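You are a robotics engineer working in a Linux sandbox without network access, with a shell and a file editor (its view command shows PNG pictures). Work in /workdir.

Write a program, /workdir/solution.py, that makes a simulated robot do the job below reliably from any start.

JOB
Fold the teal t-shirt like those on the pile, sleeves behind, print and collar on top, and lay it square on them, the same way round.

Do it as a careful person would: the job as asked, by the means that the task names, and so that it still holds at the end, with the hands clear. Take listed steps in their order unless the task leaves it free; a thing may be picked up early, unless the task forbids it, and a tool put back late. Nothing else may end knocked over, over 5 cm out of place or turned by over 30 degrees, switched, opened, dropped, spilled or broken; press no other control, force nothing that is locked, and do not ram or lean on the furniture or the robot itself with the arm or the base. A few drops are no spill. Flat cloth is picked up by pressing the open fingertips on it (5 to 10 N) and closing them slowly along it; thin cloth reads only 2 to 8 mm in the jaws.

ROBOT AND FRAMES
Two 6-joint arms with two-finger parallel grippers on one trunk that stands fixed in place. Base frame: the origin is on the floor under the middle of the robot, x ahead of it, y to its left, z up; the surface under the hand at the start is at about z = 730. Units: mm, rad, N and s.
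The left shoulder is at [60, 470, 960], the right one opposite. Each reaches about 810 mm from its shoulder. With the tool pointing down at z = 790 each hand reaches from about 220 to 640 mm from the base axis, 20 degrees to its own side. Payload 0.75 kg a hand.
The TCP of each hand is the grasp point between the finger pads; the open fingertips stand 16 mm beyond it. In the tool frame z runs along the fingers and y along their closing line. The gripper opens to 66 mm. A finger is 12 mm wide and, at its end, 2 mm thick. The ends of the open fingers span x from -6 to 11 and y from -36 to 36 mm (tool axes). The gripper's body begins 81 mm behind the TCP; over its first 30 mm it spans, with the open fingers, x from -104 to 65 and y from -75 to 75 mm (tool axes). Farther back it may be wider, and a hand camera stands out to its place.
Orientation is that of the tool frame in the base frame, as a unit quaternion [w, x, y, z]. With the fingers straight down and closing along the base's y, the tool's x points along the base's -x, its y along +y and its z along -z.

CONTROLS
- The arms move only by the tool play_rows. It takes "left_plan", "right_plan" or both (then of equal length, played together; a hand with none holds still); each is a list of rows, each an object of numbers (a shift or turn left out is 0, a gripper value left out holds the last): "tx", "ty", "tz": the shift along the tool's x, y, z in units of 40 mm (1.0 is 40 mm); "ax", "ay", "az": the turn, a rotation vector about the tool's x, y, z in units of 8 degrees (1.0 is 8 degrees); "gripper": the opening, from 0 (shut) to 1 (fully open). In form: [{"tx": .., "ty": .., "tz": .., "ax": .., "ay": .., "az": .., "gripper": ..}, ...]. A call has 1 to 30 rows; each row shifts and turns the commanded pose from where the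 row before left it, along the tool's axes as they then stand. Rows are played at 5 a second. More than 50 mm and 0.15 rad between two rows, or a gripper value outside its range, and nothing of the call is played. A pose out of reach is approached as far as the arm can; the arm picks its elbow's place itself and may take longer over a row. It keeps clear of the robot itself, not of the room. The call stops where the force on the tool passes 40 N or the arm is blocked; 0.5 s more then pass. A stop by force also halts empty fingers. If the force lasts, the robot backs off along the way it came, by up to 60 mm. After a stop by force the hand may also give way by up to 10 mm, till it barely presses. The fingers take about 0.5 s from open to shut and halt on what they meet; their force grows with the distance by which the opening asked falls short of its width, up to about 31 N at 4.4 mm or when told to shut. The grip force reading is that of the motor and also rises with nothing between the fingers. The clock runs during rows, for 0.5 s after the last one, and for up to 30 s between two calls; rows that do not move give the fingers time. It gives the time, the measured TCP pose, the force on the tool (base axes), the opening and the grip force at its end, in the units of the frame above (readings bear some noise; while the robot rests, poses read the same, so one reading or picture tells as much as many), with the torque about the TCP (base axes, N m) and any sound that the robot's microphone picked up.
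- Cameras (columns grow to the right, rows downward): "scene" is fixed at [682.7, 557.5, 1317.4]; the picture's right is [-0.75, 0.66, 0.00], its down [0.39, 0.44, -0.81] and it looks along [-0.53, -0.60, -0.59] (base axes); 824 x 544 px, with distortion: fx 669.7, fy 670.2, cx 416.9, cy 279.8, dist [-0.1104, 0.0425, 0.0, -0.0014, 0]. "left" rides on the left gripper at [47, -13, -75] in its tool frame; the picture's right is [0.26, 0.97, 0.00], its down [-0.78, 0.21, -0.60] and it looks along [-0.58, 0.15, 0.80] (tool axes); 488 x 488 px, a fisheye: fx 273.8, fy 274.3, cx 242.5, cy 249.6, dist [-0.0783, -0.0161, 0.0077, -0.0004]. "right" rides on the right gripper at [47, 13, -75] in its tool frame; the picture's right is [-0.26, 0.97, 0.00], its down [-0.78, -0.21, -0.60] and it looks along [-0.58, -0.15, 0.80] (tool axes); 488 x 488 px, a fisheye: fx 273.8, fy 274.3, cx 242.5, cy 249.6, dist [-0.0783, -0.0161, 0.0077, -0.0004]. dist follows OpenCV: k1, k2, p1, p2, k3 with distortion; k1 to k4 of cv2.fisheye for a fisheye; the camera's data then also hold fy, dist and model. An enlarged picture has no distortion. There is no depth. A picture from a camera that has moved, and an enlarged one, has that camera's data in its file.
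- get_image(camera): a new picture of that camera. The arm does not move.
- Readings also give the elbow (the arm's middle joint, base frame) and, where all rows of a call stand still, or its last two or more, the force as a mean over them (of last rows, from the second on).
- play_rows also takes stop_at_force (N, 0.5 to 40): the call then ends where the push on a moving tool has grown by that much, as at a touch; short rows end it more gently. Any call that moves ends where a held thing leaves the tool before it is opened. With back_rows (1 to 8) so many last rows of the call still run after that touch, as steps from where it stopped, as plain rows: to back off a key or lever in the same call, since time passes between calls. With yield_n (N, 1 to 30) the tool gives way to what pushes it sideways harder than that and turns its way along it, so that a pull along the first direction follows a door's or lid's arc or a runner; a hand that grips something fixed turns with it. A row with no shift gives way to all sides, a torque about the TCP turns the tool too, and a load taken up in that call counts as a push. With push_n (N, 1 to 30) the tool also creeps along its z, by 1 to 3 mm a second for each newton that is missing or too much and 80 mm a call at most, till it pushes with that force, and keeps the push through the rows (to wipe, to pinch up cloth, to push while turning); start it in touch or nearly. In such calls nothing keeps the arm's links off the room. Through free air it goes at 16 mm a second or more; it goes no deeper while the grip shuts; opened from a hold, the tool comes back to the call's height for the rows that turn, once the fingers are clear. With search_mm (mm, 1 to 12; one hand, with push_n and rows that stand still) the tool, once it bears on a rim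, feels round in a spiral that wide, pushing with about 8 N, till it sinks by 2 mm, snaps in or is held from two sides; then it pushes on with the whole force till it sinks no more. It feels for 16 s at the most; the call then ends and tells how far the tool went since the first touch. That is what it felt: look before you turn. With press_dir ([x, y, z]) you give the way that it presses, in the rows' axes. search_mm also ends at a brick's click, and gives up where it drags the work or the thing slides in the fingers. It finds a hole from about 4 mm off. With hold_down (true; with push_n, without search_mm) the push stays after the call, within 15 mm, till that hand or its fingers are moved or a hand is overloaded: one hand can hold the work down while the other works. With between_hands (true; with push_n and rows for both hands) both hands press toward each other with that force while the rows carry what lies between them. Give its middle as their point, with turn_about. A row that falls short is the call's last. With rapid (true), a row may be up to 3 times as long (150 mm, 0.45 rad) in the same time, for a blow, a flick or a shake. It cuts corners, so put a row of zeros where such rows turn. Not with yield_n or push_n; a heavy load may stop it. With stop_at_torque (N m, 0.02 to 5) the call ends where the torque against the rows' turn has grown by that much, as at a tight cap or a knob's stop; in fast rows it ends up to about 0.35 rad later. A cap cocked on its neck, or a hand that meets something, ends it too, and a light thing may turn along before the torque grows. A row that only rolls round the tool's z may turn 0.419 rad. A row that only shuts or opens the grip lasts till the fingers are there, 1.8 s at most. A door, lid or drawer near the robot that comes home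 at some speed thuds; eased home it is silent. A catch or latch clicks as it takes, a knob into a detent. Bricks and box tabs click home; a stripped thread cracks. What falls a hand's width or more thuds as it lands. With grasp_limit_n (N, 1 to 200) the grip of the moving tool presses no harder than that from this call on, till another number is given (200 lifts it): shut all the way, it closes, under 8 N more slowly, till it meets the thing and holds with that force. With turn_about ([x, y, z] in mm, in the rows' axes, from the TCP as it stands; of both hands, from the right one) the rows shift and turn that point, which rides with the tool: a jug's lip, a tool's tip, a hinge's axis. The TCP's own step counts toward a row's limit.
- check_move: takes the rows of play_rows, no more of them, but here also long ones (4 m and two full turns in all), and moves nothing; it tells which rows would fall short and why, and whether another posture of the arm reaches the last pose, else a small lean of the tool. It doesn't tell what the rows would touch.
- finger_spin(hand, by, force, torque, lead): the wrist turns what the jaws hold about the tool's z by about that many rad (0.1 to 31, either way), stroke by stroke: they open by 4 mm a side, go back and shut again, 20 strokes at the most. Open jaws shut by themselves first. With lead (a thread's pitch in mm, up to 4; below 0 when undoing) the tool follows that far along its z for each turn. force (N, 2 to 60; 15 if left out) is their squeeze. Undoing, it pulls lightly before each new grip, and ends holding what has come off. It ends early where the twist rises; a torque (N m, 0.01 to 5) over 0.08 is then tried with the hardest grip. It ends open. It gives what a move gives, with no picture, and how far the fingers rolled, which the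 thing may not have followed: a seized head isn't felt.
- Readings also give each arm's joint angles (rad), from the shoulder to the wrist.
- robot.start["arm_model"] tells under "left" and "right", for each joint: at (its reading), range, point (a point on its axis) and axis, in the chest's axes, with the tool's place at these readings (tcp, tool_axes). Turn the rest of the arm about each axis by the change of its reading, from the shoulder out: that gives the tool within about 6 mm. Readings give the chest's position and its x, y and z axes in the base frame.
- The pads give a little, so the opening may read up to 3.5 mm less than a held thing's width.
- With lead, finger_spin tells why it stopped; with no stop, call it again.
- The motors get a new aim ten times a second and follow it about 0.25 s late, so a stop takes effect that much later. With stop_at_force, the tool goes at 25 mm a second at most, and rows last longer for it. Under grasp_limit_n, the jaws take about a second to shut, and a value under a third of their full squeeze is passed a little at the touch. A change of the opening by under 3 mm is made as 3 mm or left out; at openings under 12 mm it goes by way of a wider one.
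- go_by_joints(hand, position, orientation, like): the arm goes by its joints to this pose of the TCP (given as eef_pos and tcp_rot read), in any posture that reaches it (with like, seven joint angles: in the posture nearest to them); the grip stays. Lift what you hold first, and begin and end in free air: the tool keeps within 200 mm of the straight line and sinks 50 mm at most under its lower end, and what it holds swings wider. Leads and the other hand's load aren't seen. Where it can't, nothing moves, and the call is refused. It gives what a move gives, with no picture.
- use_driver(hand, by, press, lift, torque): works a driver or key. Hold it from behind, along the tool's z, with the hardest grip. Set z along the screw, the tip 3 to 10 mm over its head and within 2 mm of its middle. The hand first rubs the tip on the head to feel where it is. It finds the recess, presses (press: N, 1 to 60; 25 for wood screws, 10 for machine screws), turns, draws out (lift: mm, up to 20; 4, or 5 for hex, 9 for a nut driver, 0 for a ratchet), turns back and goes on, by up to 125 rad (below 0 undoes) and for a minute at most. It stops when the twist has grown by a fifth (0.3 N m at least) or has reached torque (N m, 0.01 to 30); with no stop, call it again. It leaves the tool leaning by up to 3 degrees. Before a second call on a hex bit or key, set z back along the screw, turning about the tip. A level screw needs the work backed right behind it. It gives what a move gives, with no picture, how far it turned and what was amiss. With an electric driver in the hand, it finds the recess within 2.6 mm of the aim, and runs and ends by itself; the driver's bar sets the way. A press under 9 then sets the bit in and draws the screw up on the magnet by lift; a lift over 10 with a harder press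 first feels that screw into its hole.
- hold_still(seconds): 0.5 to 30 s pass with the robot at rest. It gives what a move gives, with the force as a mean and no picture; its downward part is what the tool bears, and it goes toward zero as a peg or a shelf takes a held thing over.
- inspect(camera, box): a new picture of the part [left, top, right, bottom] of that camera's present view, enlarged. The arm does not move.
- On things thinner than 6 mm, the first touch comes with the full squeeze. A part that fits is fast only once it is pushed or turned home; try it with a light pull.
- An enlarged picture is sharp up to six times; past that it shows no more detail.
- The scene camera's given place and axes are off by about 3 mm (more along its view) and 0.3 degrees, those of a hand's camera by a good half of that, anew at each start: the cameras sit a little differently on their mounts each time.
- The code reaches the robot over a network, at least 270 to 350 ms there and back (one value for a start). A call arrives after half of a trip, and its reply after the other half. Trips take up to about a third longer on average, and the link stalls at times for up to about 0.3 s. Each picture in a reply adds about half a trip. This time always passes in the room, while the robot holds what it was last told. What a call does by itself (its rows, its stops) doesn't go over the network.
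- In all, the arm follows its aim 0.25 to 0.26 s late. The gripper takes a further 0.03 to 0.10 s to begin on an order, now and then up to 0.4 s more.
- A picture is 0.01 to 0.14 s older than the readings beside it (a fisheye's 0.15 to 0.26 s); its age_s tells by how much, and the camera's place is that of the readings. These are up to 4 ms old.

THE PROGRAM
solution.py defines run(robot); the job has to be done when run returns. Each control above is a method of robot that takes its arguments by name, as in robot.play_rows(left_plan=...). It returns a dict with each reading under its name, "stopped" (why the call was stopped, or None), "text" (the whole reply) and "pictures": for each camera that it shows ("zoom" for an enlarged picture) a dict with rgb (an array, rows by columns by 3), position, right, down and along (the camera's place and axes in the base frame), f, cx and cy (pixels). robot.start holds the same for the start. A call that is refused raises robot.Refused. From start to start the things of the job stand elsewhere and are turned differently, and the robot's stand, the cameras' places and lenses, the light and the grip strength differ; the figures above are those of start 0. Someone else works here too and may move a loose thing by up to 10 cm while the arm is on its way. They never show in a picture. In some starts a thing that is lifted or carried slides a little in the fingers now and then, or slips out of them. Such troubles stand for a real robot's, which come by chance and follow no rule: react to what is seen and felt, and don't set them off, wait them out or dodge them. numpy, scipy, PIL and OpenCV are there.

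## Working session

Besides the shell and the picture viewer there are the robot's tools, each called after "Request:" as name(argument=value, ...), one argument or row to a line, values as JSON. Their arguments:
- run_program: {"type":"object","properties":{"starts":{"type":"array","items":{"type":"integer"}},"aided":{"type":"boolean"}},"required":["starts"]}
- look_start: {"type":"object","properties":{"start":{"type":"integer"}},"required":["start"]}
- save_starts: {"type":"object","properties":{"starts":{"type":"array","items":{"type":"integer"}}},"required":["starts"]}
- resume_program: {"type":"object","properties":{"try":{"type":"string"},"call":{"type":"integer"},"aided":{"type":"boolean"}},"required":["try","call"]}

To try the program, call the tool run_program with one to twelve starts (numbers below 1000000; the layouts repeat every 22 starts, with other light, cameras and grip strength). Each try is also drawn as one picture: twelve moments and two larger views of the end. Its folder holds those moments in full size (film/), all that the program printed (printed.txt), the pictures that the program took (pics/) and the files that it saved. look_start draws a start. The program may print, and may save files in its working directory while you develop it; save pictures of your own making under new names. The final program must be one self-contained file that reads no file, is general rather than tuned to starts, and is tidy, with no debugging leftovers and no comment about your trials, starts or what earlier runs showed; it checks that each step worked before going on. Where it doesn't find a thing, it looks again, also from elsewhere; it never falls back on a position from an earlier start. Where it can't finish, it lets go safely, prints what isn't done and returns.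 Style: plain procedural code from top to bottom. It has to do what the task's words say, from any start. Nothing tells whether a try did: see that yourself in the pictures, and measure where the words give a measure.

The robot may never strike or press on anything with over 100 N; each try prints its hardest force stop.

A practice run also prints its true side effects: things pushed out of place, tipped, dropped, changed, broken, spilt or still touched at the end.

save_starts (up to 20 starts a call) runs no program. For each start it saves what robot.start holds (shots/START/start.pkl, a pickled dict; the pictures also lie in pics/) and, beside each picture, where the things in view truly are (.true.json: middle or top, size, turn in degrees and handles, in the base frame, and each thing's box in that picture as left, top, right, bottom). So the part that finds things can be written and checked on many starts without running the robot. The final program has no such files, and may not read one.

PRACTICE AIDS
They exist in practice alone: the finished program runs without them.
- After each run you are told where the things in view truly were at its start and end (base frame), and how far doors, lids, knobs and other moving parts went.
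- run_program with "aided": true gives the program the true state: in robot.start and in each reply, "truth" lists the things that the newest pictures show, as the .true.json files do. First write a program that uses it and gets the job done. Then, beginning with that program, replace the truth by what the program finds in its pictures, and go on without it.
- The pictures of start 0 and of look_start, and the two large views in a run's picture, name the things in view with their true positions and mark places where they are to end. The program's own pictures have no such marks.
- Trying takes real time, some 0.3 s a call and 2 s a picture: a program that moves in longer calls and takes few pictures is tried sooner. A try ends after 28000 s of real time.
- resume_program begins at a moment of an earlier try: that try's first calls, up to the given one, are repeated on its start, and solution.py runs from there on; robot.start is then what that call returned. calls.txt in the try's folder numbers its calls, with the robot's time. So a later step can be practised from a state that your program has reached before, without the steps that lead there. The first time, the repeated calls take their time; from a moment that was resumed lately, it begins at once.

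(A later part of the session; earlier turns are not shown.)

View /workdir/pics/m.png

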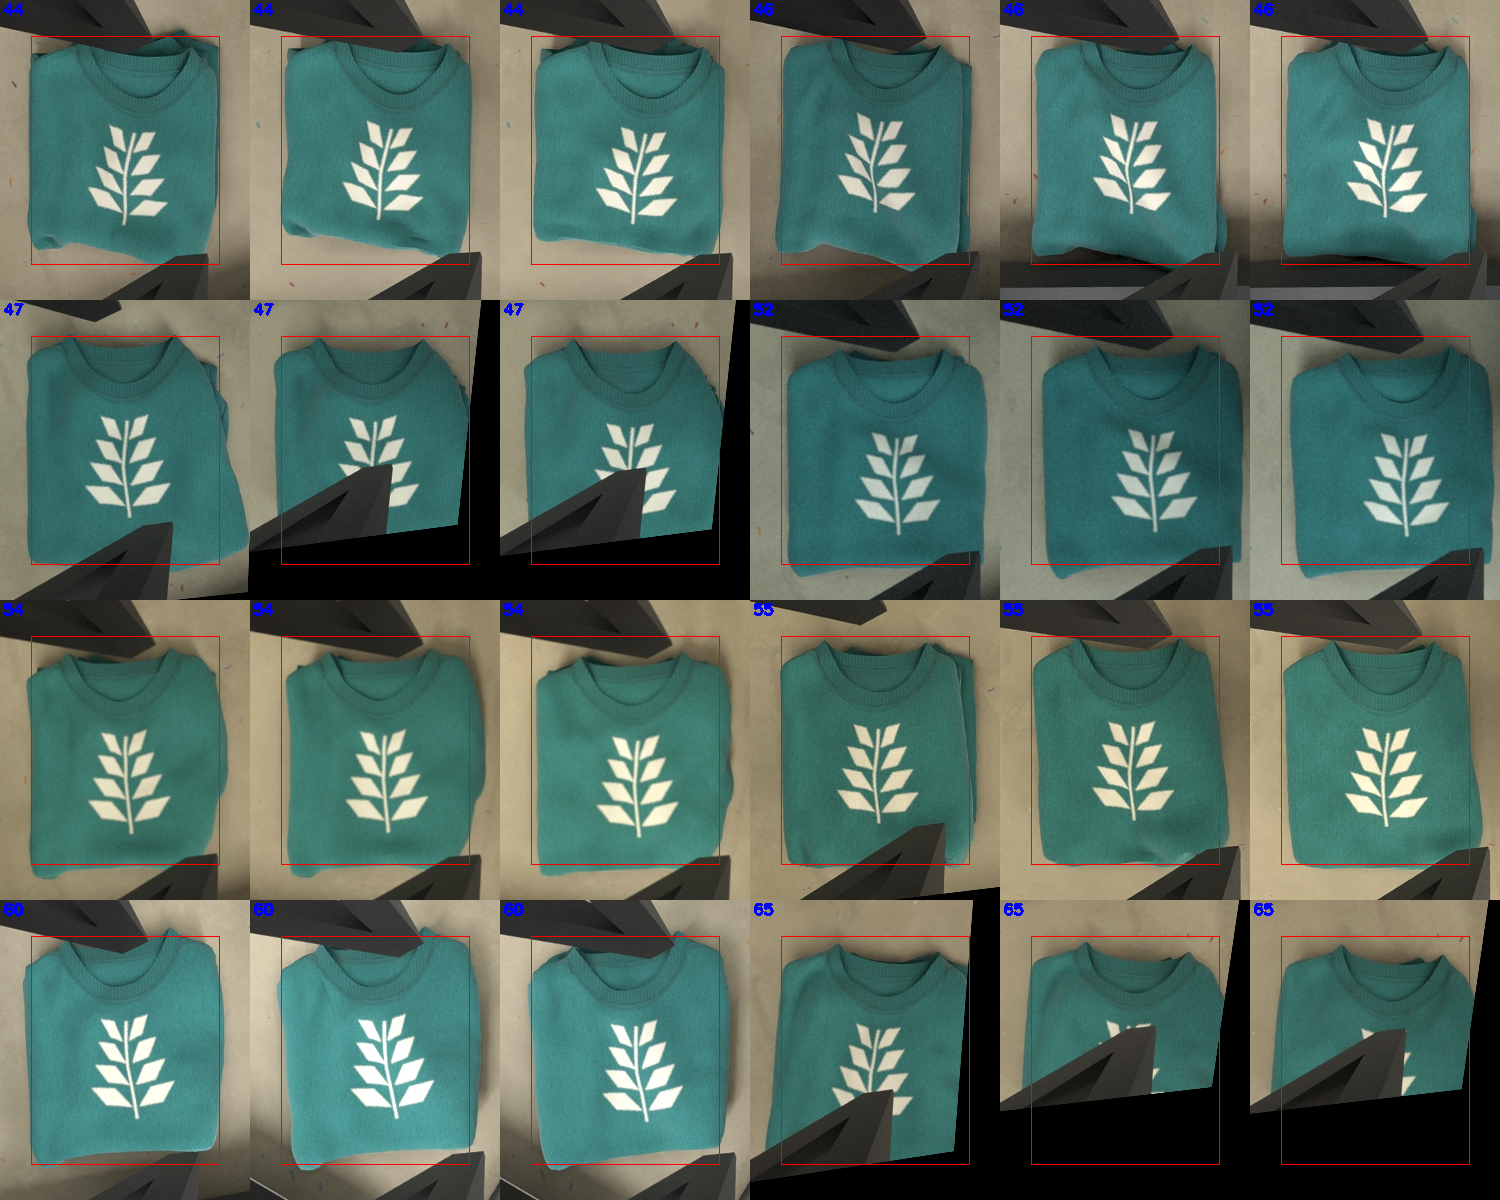

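```bash
cd /workdir/src; wc -l *.py; cat a_base.py; cat e_job.py
```

```text
   69 a_base.py
  140 b_see.py
    8 build.py
  212 c_move.py
  119 d_look.py
  294 e_job.py
   54 z_dev.py
  896 total
import re

import cv2
import numpy as np
from scipy.ndimage import map_coordinates
from scipy.optimize import least_squares, minimize
from scipy.spatial.transform import Rotation

# ---------------------------------------------------------------- the robot and the garment

LEFT, RIGHT = "left", "right"
HANDS = (LEFT, RIGHT)
SIDE = {LEFT: 1, RIGHT: -1}
SHOULDER = {LEFT: np.array([60., 470., 960.]), RIGHT: np.array([60., -470., 960.])}
UP = np.array([0., 0., 1.])
TABLE = 730.
PILE_TOP = TABLE + 42
PILE_PRINT = TABLE + 37

# A frame is (x, y, yaw in degrees). Its origin is the middle of the folded front panel,
# a runs toward the collar and b to the left of that.
HEM, FOLD, COLLAR = -344., -115., 104.
BODY, CREASE = 167., 104.
HALF_OUTLINE = [(HEM, BODY), (-83, BODY), (-95, 204), (-5, 259), (59, 157), (93, 68), (COLLAR, 52), (94, 34), (90.5, 15)]
LEAVES = [[(-67, 1), (-64, 29), (-45, 42), (-46, 18)], [(-44, 1), (-41, 22), (-22, 35), (-24, 14)],
          [(-22, 2), (-19, 19), (0, 29), (-2, 12)], [(0, 2), (4, 15), (22, 23), (20, 9)]]

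state = {}


class Trouble(Exception):
    """A step did not work and cannot be made good."""


def heading(deg):
    return np.array([np.cos(np.radians(deg)), np.sin(np.radians(deg)), 0.])


def wrap(deg):
    return (deg + 180) % 360 - 180


def at(frame, a, b, z=TABLE):
    return np.array([frame[0], frame[1], z]) + a * heading(frame[2]) + b * heading(frame[2] + 90)


def within(frame, point):
    """The a and b of a point."""
    x, y, (cos, sin, _) = point[0] - frame[0], point[1] - frame[1], heading(frame[2])
    return x * cos + y * sin, y * cos - x * sin


def turn(vector):
    return Rotation.from_rotvec(vector).as_matrix()


def turn_between(first, second):
    return Rotation.from_matrix(first.T @ second).as_rotvec()


def down(yaw):
    """Fingers straight down, closing across the direction yaw, the camera behind them."""
    return turn(np.radians(yaw) * UP) @ np.diag([-1., 1., -1.])


def lean(axes, toward, deg):
    """Swings the fingertips toward a direction."""
    return turn(np.radians(deg) * heading(toward - 90)) @ axes


# ---------------------------------------------------------------- folding

def abreast(line, half, ahead, height):
    """Both hands side by side across a line (a frame), their fingers closing along it."""
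    return {hand: (at(line, ahead, SIDE[hand] * half, TABLE + height), down(line[2] - SIDE[hand] * 90)) for hand in HANDS}


def grips_across(line, ahead, offsets):
    return {hand: level(hand, at(line, ahead, SIDE[hand] * offsets[hand]), line[2] - SIDE[hand] * 90) for hand in HANDS}


def take_hem(shirt):
    """Picks the shirt up by its hem, first drawing that away from the robot if it lies too near."""
    for attempt in range(5):
        before = scene_view()
        lack = 240 - min(at(shirt, HEM, b)[0] for b in (-143, 143))
        station = grips_across(shirt, HEM + (105 if lack > 0 else 22), dict.fromkeys(HANDS, 143))
        hover(station, 36)
        if attempt > 2 or not changed(before):
            pinch(station, 36)
            if lack <= 0:
                return shirt
            way = (lack + 16) * heading(shirt[2])
            move(shifted(way / 3 + 25 * UP), shifted(way + 18 * UP), pace=10)
            let_go(24, 90 * UP)
            shirt = shirt + way
        shirt = find_hem(shirt)
        tell("dragged")  #DEV
    raise Trouble("the hem stays too near the robot to be picked up")


def turn_over(shirt):
    """Hangs the shirt by its hem and lays it out again print up; returns about where it then lies."""
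    half, length = half_span() + 2, COLLAR - HEM - 22
    hem, line = np.array([*at(shirt, HEM, 0)[:2], shirt[2]]), np.array([205., 92., -10.])
    hung = abreast(line, half, 5, length + 25)
    move(abreast(hem, half, 50, 60), abreast((hem + line) / 2, half, 90, 250), hung, pace=28)
    settle(hung)
    show("hung")  #DEV
    check_hold()
    move(abreast(line, half, 55, length - 18), abreast(line, half, 410, 60), abreast(line, half, 455, 14), pace=18)
    show("laid")  #DEV
    check_hold()
    let_go(26, 15 * heading(line[2]) + 30 * UP, 110 * UP)
    return np.array([*at(line, 150, 0)[:2], line[2] + 180])


def take_middle(shirt):
    """Picks the shirt up near both side seams, half way between collar and hem."""
    for attempt in range(3):
        shirt, views = find_front(shirt, TABLE + 5, PRINT + 0.5 * (SHOULDERS + FLANKS))
        tell("flipped")  #DEV
        before, offsets = scene_view(), {}
        for hand in HANDS:
            reach = edge(views[hand], shirt, (FOLD - 10, -SIDE[hand] * 100), (0, -SIDE[hand]), 80)
            offsets[hand] = 143 if reach is None else np.clip(100 + reach - 23, 110, 145)
        log("offsets", offsets)  #DEV
        station = grips_across(shirt - [0, 0, 180], -FOLD, offsets)
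        hover(station, 36)
        if not changed(before):
            break
    pinch(station, 36)


def fold_in_half():
    """Hangs the shirt from its middle and lays it down doubled, print on top; returns about where it then lies."""
    half, length = half_span() + 3, COLLAR - FOLD
    line = np.array([234., 172., 0.])
    lifted = {hand: (pose_of(hand)[0] + [-30, 0, 60], down(-SIDE[hand] * 90)) for hand in HANDS}
    hung = abreast(line, half, 0, length + 30)
    move(lifted, abreast(line, half, 60, 190), hung, pace=18)
    settle(hung)
    show("hung")  #DEV
    check_hold()
    laid = abreast(line, half, length + 25, 12)
    move(abreast(line, half, 38, length - 12), abreast(line, half, length - 20, 55), laid, pace=15)
    settle(laid)
    show("halved")  #DEV
    check_hold()
    let_go(26, np.array([10, 0, 30]), np.array([10, 0, 110]))
    return np.array([*at(line, COLLAR + 45, 0)[:2], 180])


def find_doubled(near):
    """Finds the doubled shirt; returns its frame, the a of its fold and the points of the table that it covers."""
    shirt, views = find_front(near, TABLE + 14, PRINT + 0.5 * SHOULDERS)
    reach = edge(views[RIGHT] + views[LEFT], shirt, (-70, CREASE), (-1, 0), 110)
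    a, b = within(shirt, np.moveaxis(GRID, -1, 0))
    cloth = GRID[(views[RIGHT] > 0.5) & (np.abs(a) < 140) & (np.abs(b) < 275)][::5]
    tell("half"); log("fold", reach, "cloth to y", cloth[:, 1].min())  #DEV
    return shirt, FOLD if reach is None else -70 - reach, cloth


def in_file(line, half, aside, z, swung):
    """Both hands on a line along the shirt, the right one at the collar; swung goes from 0 to 1 as they change places.

    Their bodies have no room side by side, so they lean out of each other's way.
    """
    right, left, sideways = (np.interp(swung, [0, 0.5, 0.75, 1], leans)
                             for leans in ([30, 20, 12, 0], [0, 12, 16, 16], [0, 0, 20, 35]))
    yaw = line[2]
    return {RIGHT: (at(line, half, aside, z), lean(down(yaw - 180), yaw - 180, right)),
            LEFT: (at(line, -half, aside, z), lean(lean(down(yaw), yaw, left), yaw - 90, sideways))}


def take_side(shirt, pile):
    """Picks the doubled shirt up along the line of one side fold.

    Returns the frames that the middle between the hands has there and is to have on the pile.
    """
    for attempt in range(3):
        pile = find_pile(pile)
        before = scene_view()
        shirt, fold, _ = find_doubled(shirt)
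        grips = (COLLAR - 43, min(fold + 16, COLLAR - 203))
        middle, half = np.mean(grips), np.ptp(grips) / 2
        start = np.array([*at(shirt, middle, CREASE)[:2], shirt[2]])
        station = in_file(start, half, 0, TABLE + 7, 0)
        apart = {hand: (tip + [0, SIDE[hand] * 120, 170], down(shirt[2] - (180 if hand == RIGHT else 310)))
                 for hand, (tip, axes) in station.items()}
        travel(apart, 48)
        move({hand: (tip + 90 * UP, axes) for hand, (tip, axes) in station.items()}, pace=30)
        if attempt == 2 or not changed(before):
            break
        move(apart, pace=30)
    pinch(station, 48)
    return pile, start, np.array([*at(pile, middle - (fold + COLLAR) / 2 - 4, 0)[:2], pile[2] + 357])


def fold_onto_pile(start, end):
    """Hangs the doubled shirt from that line, swings it round and lays it on the pile with both sides under."""
    half = half_span() + 1
    top = PILE_TOP + 375
    move(*[in_file(start, half, -aside, TABLE + height, 0) for aside, height in ((30, 60), (40, 200), (20, 380))], pace=18, opening=0)
    show("hung")  #DEV
    check_hold()
    move(*[in_file(start + (end - start) * share, half, 60 * share, top, share) for share in np.linspace(0, 1, 9)[1:]])
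    settle(in_file(end, half, 60, top, 1))
    show("turned"); tell("turned")  #DEV
    check_hold()
    skewed = end - [0, 0, 6]
    move(in_file(end, half, 40, PILE_TOP + 335, 1), in_file(skewed, half, -110, PILE_TOP + 188, 1), pace=12)
    show("back"); tell("back")  #DEV
    laid = in_file(end, half, 80, PILE_TOP + 22, 1)
    move(in_file(skewed, half, -100, PILE_TOP + 170, 1), in_file(end, half, 32, PILE_TOP + 62, 1), laid, pace=12)
    settle(laid)
    show("laid"); tell("laid")  #DEV
    check_hold()
    out = heading(end[2] + 90)
    let_go(28, 18 * out + 25 * UP, 30 * out + 130 * UP)
    move({**shifted(np.array([0, 200, 40]), [LEFT]), **shifted(np.array([0, -100, 40]), [RIGHT])}, pace=40)


# ---------------------------------------------------------------- sliding the pile
# A push is (its heading in the pile's frame, its length, its slant from that heading, the turn that it gives).

OUTWARD, INWARD = [-19], range(26, 7, -2)


def slid(pile, push, share=1.):
    """The pile after a share of a push."""
    face, length, slant, spin = push
    way = length * share * heading(pile[2] + face + slant + spin * share / 2)
    return pile + [way[0], way[1], spin * share]


def stroke(pile, push, tilts):
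    """The right hand's poses for a push, each with the first of the tilts that it reaches, or None.

    Both open fingertips push low on the pile's side. The fingers widen upward, so unless the tips
    are tilted toward the pile they meet it earlier.
    """
    face, length, slant, spin = push
    depth, width = (115, 95) if face % 180 == 0 else (95, 115)
    offset = -depth * np.tan(np.radians(slant)) - 110 ** 2 * np.radians(spin) / length
    if abs(offset) > width - 42:
        return None
    poses = []
    for share in [None, *np.linspace(0, 1, 9)]:
        frame = slid(pile, push, share or 0) + [0, 0, face]
        for tilt in tilts:
            gap = 29 if share is None else max(2, 11 - 0.45 * tilt)
            tip, axes = at(frame, -depth - gap, offset, TABLE + (10 if tilt > 0 else 6)), lean(down(frame[2]), frame[2], tilt)
            cramped = face == 0 and np.linalg.norm(tip - 216 * axes[:, 2] - SHOULDER[RIGHT]) < 265
            if overreach(RIGHT, tip, axes) <= -3 and crowding(RIGHT, tip, axes) <= 0 and not cramped:
                poses.append((tip, axes))
                break
        else:
            return None
    return poses


def pushes(faces, steepest):
    return [(face, length, slant, spin * length / 200) for face in faces for length in range(10, 300, 10)
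            for slant in range(-steepest, steepest + 1, 6) for spin in range(-40, 41, 8)]


def shove(poses):
    """Comes down beside the pile, pushes and goes up again; tells whether the pile was still there to be pushed."""
    before, (tip, axes) = scene_view(), poses[0]
    travel({RIGHT: (tip + 150 * UP, axes)})
    if changed(before):
        return False
    move({RIGHT: (tip + 25 * UP, axes)}, pace=30)
    move(*[{RIGHT: pose} for pose in poses], pace=10)
    settle({RIGHT: poses[-1]})
    show("pushed")  #DEV
    back = 12 * poses[-1][1][:, 0] * [1, 1, 0]
    move(shifted(back + 5 * UP, [RIGHT]), shifted(2 * back + 160 * UP, [RIGHT]), pace=25)
    return True


def strain(pile):
    """By how much the pile lies beyond where both hands can lay the shirt on it."""
    def distance(hand, a, b):
        return np.linalg.norm((at(pile, a, b) - SHOULDER[hand])[:2])
    return max(distance(LEFT, -100, -100) - 765, distance(LEFT, -100, 82) - 670,
               distance(RIGHT, 65, 82) - 670, 260 - at(pile, -100, 82)[0])


def fetch_pile(pile, cloth):
    """Pushes the pile to where both hands reach it, clear of the cloth (points on the table)."""
    def cost(push):
        frame = slid(pile, push)
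        a, b = within(frame, cloth.T)
        nearness = 125 - b[np.abs(a) < 135].min(initial=999)
        return (5 * max(strain(frame) + 4, 0) + 3 * max(nearness, 0) + abs(frame[0] - 400) * (0.4 if push[0] == 90 else 2)
                + 0.6 * abs(frame[2] + 5) + 0.2 * push[1] + 0.6 * abs(push[2]) + 0.3 * abs(push[3]))

    for _ in range(4):
        ahead, aside = within(pile, (385, -175))
        face = 180 if -ahead > max(1.4 * aside, 100) else 90
        push = next((push for push in sorted(pushes([face], 36), key=cost) if stroke(pile, push, OUTWARD)), None)
        if push is None:
            break
        log("push", push, slid(pile, push), round(strain(slid(pile, push))))  #DEV
        pile = state["pile"] = find_pile(slid(pile, push) if shove(stroke(pile, push, OUTWARD)) else pile)
        if strain(pile) < 12:
            return pile
    raise Trouble("the pile does not come within reach of both hands")


def return_pile(pile, home, z):
    """Pushes the pile back to its place, stroke by stroke, following it by the print on top at height z."""
    def miss(frame):
        return np.hypot(np.linalg.norm((frame - home)[:2]), 1.5 * (frame[2] - home[2]))

    top = find_pile(pile, z)
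    a, b = within(top, pile)
    log("packet", within(pile, top), top[2] - pile[2]); survey(pile, "laid")  #DEV
    for _ in range(7):
        log("return", pile, home, miss(pile))  #DEV
        ranked = sorted(pushes([-90, 0, 180], 24), key=lambda push: miss(slid(pile, push)) + 0.15 * (abs(push[2]) + abs(push[3])))
        push = next((push for push in ranked if miss(slid(pile, push)) < miss(pile) - 10 and stroke(pile, push, INWARD)), None)
        if miss(pile) < 22 or push is None:
            break
        log("stroke", push, miss(slid(pile, push)), [round(np.degrees(np.arccos(-p[1][2, 2]))) for p in stroke(pile, push, INWARD)[::3]])  #DEV
        seen = find_pile(slid(top, push) if shove(stroke(pile, push, INWARD)) else top, z)
        pile, top = np.array([*at(seen, a, b)[:2], pile[2] + seen[2] - top[2]]), seen
    return pile


REST = {hand: (np.array([330., SIDE[hand] * 330., TABLE + 270]), down(-SIDE[hand] * 45)) for hand in HANDS}


def fold_and_stack():
    start = state["robot"].start["pictures"]
    near = search(sum(top_view(camera, TABLE + 3) for camera in start.values()), FLAT_SHIRT, np.array([550., 100., 0.]), 600, 60)
    shirt, cameras, errors = find_flat_shirt(near)
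    correct_hands(cameras, errors)
    tell("flat")  #DEV
    take_middle(turn_over(take_hem(shirt)))
    shirt, _, cloth = find_doubled(fold_in_half())
    travel({LEFT: REST[LEFT]})
    home = find_pile(np.array([420., -320., 0.]), radius=260, swing=60)
    pile, start, end = take_side(shirt, fetch_pile(home, cloth))
    fold_onto_pile(start, end)
    travel({LEFT: REST[LEFT]})
    pile = return_pile(pile, home, PILE_PRINT + 32)
    survey(pile, "home"); pat(pile); survey(pile, "patted")  #DEV
    travel(REST)


def run(robot):
    state.update(robot=robot, reply=robot.start, error={hand: (np.zeros(3), np.eye(3)) for hand in HANDS})
    state.update(command={hand: reading(hand) for hand in HANDS}, aim={hand: pose_of(hand) for hand in HANDS})
    try:
        fold_and_stack()
    except Trouble as trouble:
        log("TROUBLE", trouble)  #DEV
        print("Not done:", trouble)
        jaws(40)
    finish()  #DEV
```

```bash
cd /workdir/src; cat c_move.py; cat z_dev.py; cat build.py
```

```text
# ---------------------------------------------------------------- moving
# A pose is (fingertip position, tool axes); a station gives a pose for one hand or both.

def reading(hand):
    """The TCP as the motors read it."""
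    w, x, y, z = state["reply"][hand + "_tcp_rot"]
    return np.array(state["reply"][hand + "_eef_pos"], float), Rotation.from_quat([x, y, z, w]).as_matrix()


def pose_of(hand):
    """Where the fingertips truly are."""
    (position, axes), (offset, twist) = reading(hand), state["error"][hand]
    return position + offset * [1, 1, 0] + 16 * (twist @ axes)[:, 2], twist @ axes


def as_read(hand, tip, axes):
    offset, twist = state["error"][hand]
    return tip - 16 * axes[:, 2] - offset * [1, 1, 0], twist.T @ axes


def overreach(hand, tip, axes):
    """By how much the wrist would lie beyond the arm's reach."""
    position, axes = as_read(hand, tip, axes)
    x, y, height = position - 200 * axes[:, 2] - SHOULDER[hand]
    radius = np.hypot(x, y)
    if height < 60 and radius > 300:
        return max(np.hypot(radius, height) - 592, np.hypot(radius - 298.5, height - 67) - 300)
    return np.hypot(radius, height) - 592


HAND_CORNERS = np.array([(x, y, z) for xs, half, zs in (((-25, 25), 45, [-50]), ((-30, 30), 75, (-91, -121)),
                                                        ((65,), 25, (-86, -106)), ((-104,), 28, (-110, -150)))
                         for x in xs for y in (-half, half) for z in zs])


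def crowding(hand, tip, axes):
    """By how much the hand would come too near the plate that the arms stand on."""
    position, read_axes = as_read(hand, tip, axes)
    corners = np.vstack([tip + HAND_CORNERS @ axes.T, position + (HAND_CORNERS + 16 * UP) @ read_axes.T])
    return np.minimum(186 - corners[:, 0], 838 - corners[:, 2]).max()


def bearing(hand, point):
    return np.degrees(np.arctan2(*(point - SHOULDER[hand])[1::-1]))


def eased(hand, tip, axes):
    """Leans a hand just as far as it takes to keep off the plate and to reach."""
    for deg in range(41):
        upright = lean(axes, 180, deg)
        if crowding(hand, tip, upright) <= 0:
            break
    steepest = np.cos(np.radians(min(90, 45 + 0.6 * (tip[2] - TABLE))))
    for deg in range(91):
        axes = lean(upright, bearing(hand, tip), deg)
        if overreach(hand, tip, axes) <= 0 or (deg > 45 and -axes[2, 2] < steepest):
            break
    if overreach(hand, tip, axes) > 5: log("UNREACH", hand, tip, round(overreach(hand, tip, axes)))  #DEV
    return axes


def level(hand, tip, yaw, tilt=0):
    """The pose nearest to the given yaw and tilt in which both fingertips can press on a point."""
    for swing, deg in sorted(((s, d) for s in range(-30, 31, 5) for d in range(-40, 41, 2)),
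                             key=lambda v: 2.5 * abs(v[0]) + abs(v[1] - tilt)):
        axes = lean(down(yaw + swing), yaw + swing, deg)
        if max(overreach(hand, tip - 12 * UP, axes), crowding(hand, tip - 12 * UP, axes)) <= 3:
            if swing or deg != tilt: log("level", hand, tip, swing, deg)  #DEV
            return tip, axes
    raise Trouble("the %s hand cannot reach its place on the shirt" % hand)


def in_steps(start, stations, mm, rad):
    """Cuts the way through some stations into steps of at most this length and turn."""
    path = []
    for goal in stations:
        legs = {hand: (goal[hand][0] - start[hand][0], turn_between(start[hand][1], goal[hand][1])) for hand in goal}
        count = int(max(max(np.linalg.norm(way) / mm, np.linalg.norm(spin) / rad) for way, spin in legs.values())) + 1
        for share in np.arange(1, count + 1) / count:
            path.append({hand: (start[hand][0] + way * share, start[hand][1] @ turn(spin * share))
                         for hand, (way, spin) in legs.items()})
        start = goal
    return path


def row(before, after, opening):
    shift = before[1].T @ (after[0] - before[0]) / 40
    spin = np.degrees(turn_between(before[1], after[1])) / 8
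    values = dict(zip(("tx", "ty", "tz", "ax", "ay", "az"), map(float, [*shift, *spin])))
    return values if opening is None else dict(values, gripper=opening / 66)


def nearer(pose, other, mm, rad):
    """A pose brought toward another by at most this length and turn."""
    way, spin = other[0] - pose[0], turn_between(pose[1], other[1])
    return (pose[0] + way * mm / max(np.linalg.norm(way), mm, 1e-6),
            pose[1] @ turn(spin * rad / max(np.linalg.norm(spin), rad, 1e-6)))


def play(path, opening=None, mm=48):
    """Plays a path of TCP poses; after a row that fell short or a stop it takes the path up again."""
    hands, command, setbacks = list(path[0]), state["command"], 0
    while path:
        path = in_steps(command, path, mm, 0.14)
        steps = list(zip([command] + path, path[:30]))
        reply = state["reply"] = state["robot"].play_rows(
            **{hand + "_plan": [row(a[hand], b[hand], opening) for a, b in steps] for hand in hands})
        short = re.findall(r"(left|right) hand out of reach.*?row (\d+).*?by ([\d.]+) mm and ([\d.]+) rad", reply["text"])
        done = int(short[0][1]) if short else len(steps)
        command.update(path[done - 1])
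        for hand, _, length, angle in short:
            command[hand] = nearer(command[hand], reading(hand), float(length), float(angle))
        if reply["stopped"] and not short:
            command.update({hand: reading(hand) for hand in hands})
            done = int(np.argmin([sum(np.linalg.norm(b[hand][0] - command[hand][0]) for hand in hands) for _, b in steps])) + 1
        if short or reply["stopped"]:
            show("SHORT " + " ".join(l for l in reply["text"].splitlines() if "out of reach" in l).replace("out of reach, approached as far as the arm can", "") if short else "STOP " + reply["stopped"])  #DEV
            setbacks += 1
            if setbacks > (5 if short else 2):
                state["aim"].update({hand: pose_of(hand) for hand in hands})
                raise Trouble("an arm is held up on its way")
        path = path[done:]


def move(*stations, pace=20, opening=None):
    """Goes through the stations in straight lines, at pace mm a row."""
    path = in_steps(state["aim"], stations, pace, 0.12)
    play([{hand: as_read(hand, tip, eased(hand, tip, axes)) for hand, (tip, axes) in step.items()} for step in path],
         opening, min(48, 2 * pace))
    state["aim"].update(stations[-1])


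def travel(station, opening=66):
    """Goes through free air, turning each wrist the way that keeps it off its end stop."""
    halfway = {}
    for hand, goal in station.items():
        ends = (state["aim"][hand], goal)
        rolls = [wrap(np.degrees(np.arctan2(-axes[0, 1], axes[1, 1])) - bearing(hand, tip)) for tip, axes in ends]
        tip = (ends[0][0] + ends[1][0]) / 2
        halfway[hand] = (np.array([*tip[:2], max(ends[0][0][2], ends[1][0][2])]), down(bearing(hand, tip) + np.mean(rolls)))
    move(halfway, station, pace=45, opening=opening)


def shifted(shift, hands=HANDS):
    return {hand: (state["aim"][hand][0] + shift, state["aim"][hand][1]) for hand in hands}


def settle(station):
    """Makes up for what the soft joints fell short of a station, but does not stretch what the hands hold."""
    lag = {hand: tip - pose_of(hand)[0] for hand, (tip, axes) in station.items()}
    if len(station) == 2:
        span = station[LEFT][0] - station[RIGHT][0]
        stretch = max((lag[LEFT] - lag[RIGHT]) @ span / (2 * span @ span), 0) * span
        lag = {hand: lag[hand] - SIDE[hand] * stretch for hand in HANDS}
    move({hand: (state["aim"][hand][0] + lag[hand], axes) for hand, (tip, axes) in station.items()})


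def jaws(opening, hands=HANDS):
    play([{hand: state["command"][hand] for hand in hands}], opening)


def holds(hand):
    return state["reply"][hand + "_gripper_width"] > 1


def check_hold():
    for hand in HANDS:
        if not holds(hand):
            raise Trouble("the shirt slipped out of the %s hand" % hand)


def press(station, force):
    """Lowers the open fingertips till they bear on the cloth; higher up, a force is more likely the joints' friction."""
    for _ in range(8):
        miss = {hand: tip - pose_of(hand)[0] for hand, (tip, axes) in station.items()}
        log("   press", {h[0]: (-m.round(), state["reply"][h + "_ft_force"][2]) for h, m in miss.items()})  #DEV
        station = {hand: pose for hand, pose in station.items()
                   if state["reply"][hand + "_ft_force"][2] < force + (9 if miss[hand][2] < -11 else 0)}
        if not station:
            return
        move({hand: shifted(miss[hand] * [0.6, 0.6, 0] - 3.5 * UP)[hand] for hand in station})


def pinch(station, opening):
    """Picks the cloth up at a station; a hand that comes up empty tries again and presses harder."""
    for force in (9, 12, 15):
        move({hand: (tip + 22 * UP, axes) for hand, (tip, axes) in station.items()}, pace=30, opening=opening)
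        move({hand: (tip + (tip - pose_of(hand)[0]) * [1, 1, 0] - 3 * UP, axes) for hand, (tip, axes) in station.items()}, pace=10)
        press(station, force)
        jaws(opening / 2, station)
        jaws(0, station)
        show("shut")  #DEV
        station = {hand: pose for hand, pose in station.items() if not holds(hand)}
        if not station:
            return
        move(shifted(30 * UP, station))
    raise Trouble("the fingers do not catch the cloth")


def hover(station, opening):
    travel({hand: (tip + 90 * UP, axes) for hand, (tip, axes) in station.items()}, opening)


def let_go(opening, *shifts):
    jaws(opening)
    move(*[shifted(shift) for shift in shifts], pace=16)


def half_span():
    return np.linalg.norm((pose_of(LEFT)[0] - pose_of(RIGHT)[0])[:2]) / 2


import time
np.set_printoptions(precision=1, suppress=True, linewidth=250, legacy="1.25")
T0 = time.time()
def log(*a):
    with open("log.txt", "a") as f: f.write(" ".join(str(np.round(x, 1)) if isinstance(x, (float, tuple)) else str(x) for x in a) + "\n")
def show(tag):
    r = state["reply"]; t = "%s t=%.0f/%.0f %s" % (tag, r["t"], time.time() - T0, (r["stopped"] or "")[:45])
    for s in HANDS:
        t += " | %s %s e%s F%s w%s g%.0f" % (s[0], pose_of(s)[0].round().astype(int), (reading(s)[0] - state["command"][s][0]).round().astype(int), np.round(r[s + "_ft_force"]).astype(int), r[s + "_gripper_width"], r[s + "_grip_force"])
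    log(t)
def pile_truth():
    t = {a["centre"][2]: a for c in ("scene", "right") for a in state["truth"].get(c, []) if a["name"].startswith("folded")}
    return [np.r_[t[k]["centre"][:2], t[k]["yaw"] + 90] for k in sorted(t)[::-1]]
def tell(tag):
    picture("scene")
    t = [a for c in ("scene", "right", "left") for a in state["truth"].get(c, []) if a["name"] == "teal t-shirt"]
    if t: t = t[0]; log("T", tag, "top", t["top_z"], "corners", np.array(t["corners"], int)[:, :2].tolist(), "own", np.array(t["own_corners"], int).tolist(), "neck", t["neck"], "open", t["lies_open"])
def zoom(p, r=200):
    c = state["robot"].start["pictures"]["scene"]; d = np.r_[p[:2], 780] - c["position"]; z = d @ c["along"]
    u, v, k = c["f"] * (d @ c["right"]) / z + c["cx"], c["f"] * (d @ c["down"]) / z + c["cy"], c["f"] * r / z
    box = [max(0, u - k), max(0, v - 0.7 * k), min(823, u + k), min(543, v + 0.7 * k)]
    if box[2] - box[0] > 30 and box[3] - box[1] > 30: return state["robot"].inspect(camera="scene", box=[int(x) for x in box])
def finish():
    picture("right"); tell("end"); log("endpile", pile_truth()); show("end")

def survey(p, tag):
    M = np.array([[-0.26, 0.97, 0], [-0.78, -0.21, -0.6], [-0.58, -0.15, 0.8]]); M = Rotation.from_matrix(M).as_matrix()
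    R = np.array([-heading(p[2]), heading(p[2] + 90), -UP]).T @ M
    eye = np.r_[p[:2], 1120]; st = {RIGHT: (eye - R @ [47, 13, -91], R)}
    travel(st); settle(st); jaws(66, [RIGHT])
    state["robot"].inspect(camera="right", box=[112, 135, 372, 365]); r = state["robot"].get_image(camera="right"); c = r["pictures"]["right"]
    T = r.get("truth", []); state["truth"] = {**state.get("truth", {}), "right": T, "scene": []}
    def ext(t, z):
        l, u, rr, d = t["box"]; w = np.array([-(rr - c["cx"]), -(l - c["cx"]), u - c["cy"], d - c["cy"]]) / c["f"]
        return np.tan(w * (1 + 0.078 * w * w)) * (1120 - z)
    sl = sorted([t for t in T if t["name"].startswith("folded")], key=lambda t: -t["centre"][2]); sh = [t for t in T if t["name"] == "teal t-shirt"]
    if sl and sh:
        s = ext(sl[0], 772); o = np.repeat([s[:2].mean(), s[2:].mean()], 2); t = sh[0]; P = np.r_[sl[0]["centre"][:2], sl[0]["yaw"] + 90]
        log("S", tag, "edges", (ext(t, 792) - o * 0.94).round(), "slab", (s - o).round(), "top", t["top_z"], "neck", within(P, t["neck"]), t["neck"][2], "corners", np.array([within(P, q) for q in t["corners"]]).round().astype(int).tolist(), "pile", pile_truth())
    else: log("S", tag, "no truth", list(r))
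def pat(p):
    for a, b in ((-70, 65), (0, 65), (70, 65), (70, -65), (0, -65), (-70, -65), (-90, 0)):
        ax = down(p[2] + (90 if b else 0))
        travel({RIGHT: (at(p, a, b, PILE_TOP + 75), ax)}, 40)
        move({RIGHT: (at(p, a, b, PILE_TOP + 5), ax)}, pace=12); show("pat")
        move({RIGHT: (at(p, a, b, PILE_TOP + 75), ax)}, pace=20)

def guard(f):
    def g(*a):
        try: return f(*a)
        except Exception as e: log("DEVERR", f.__name__, repr(e))
    return g
survey, pat, tell, finish = map(guard, (survey, pat, tell, finish))
import sys,re
src="".join(open('/workdir/src/%s.py'%n).read() for n in ('a_base','b_see','c_move','d_look','e_job'))
if len(sys.argv)>1 and sys.argv[1]=='final':
    src="".join(l for l in src.splitlines(True) if not l.rstrip().endswith('#DEV'))
else:
    src+=open('/workdir/src/z_dev.py').read()
    for n in sys.argv[1:]: src+=open('/workdir/src/%s.py'%n).read()
open('/workdir/solution.py','w').write(src)
```

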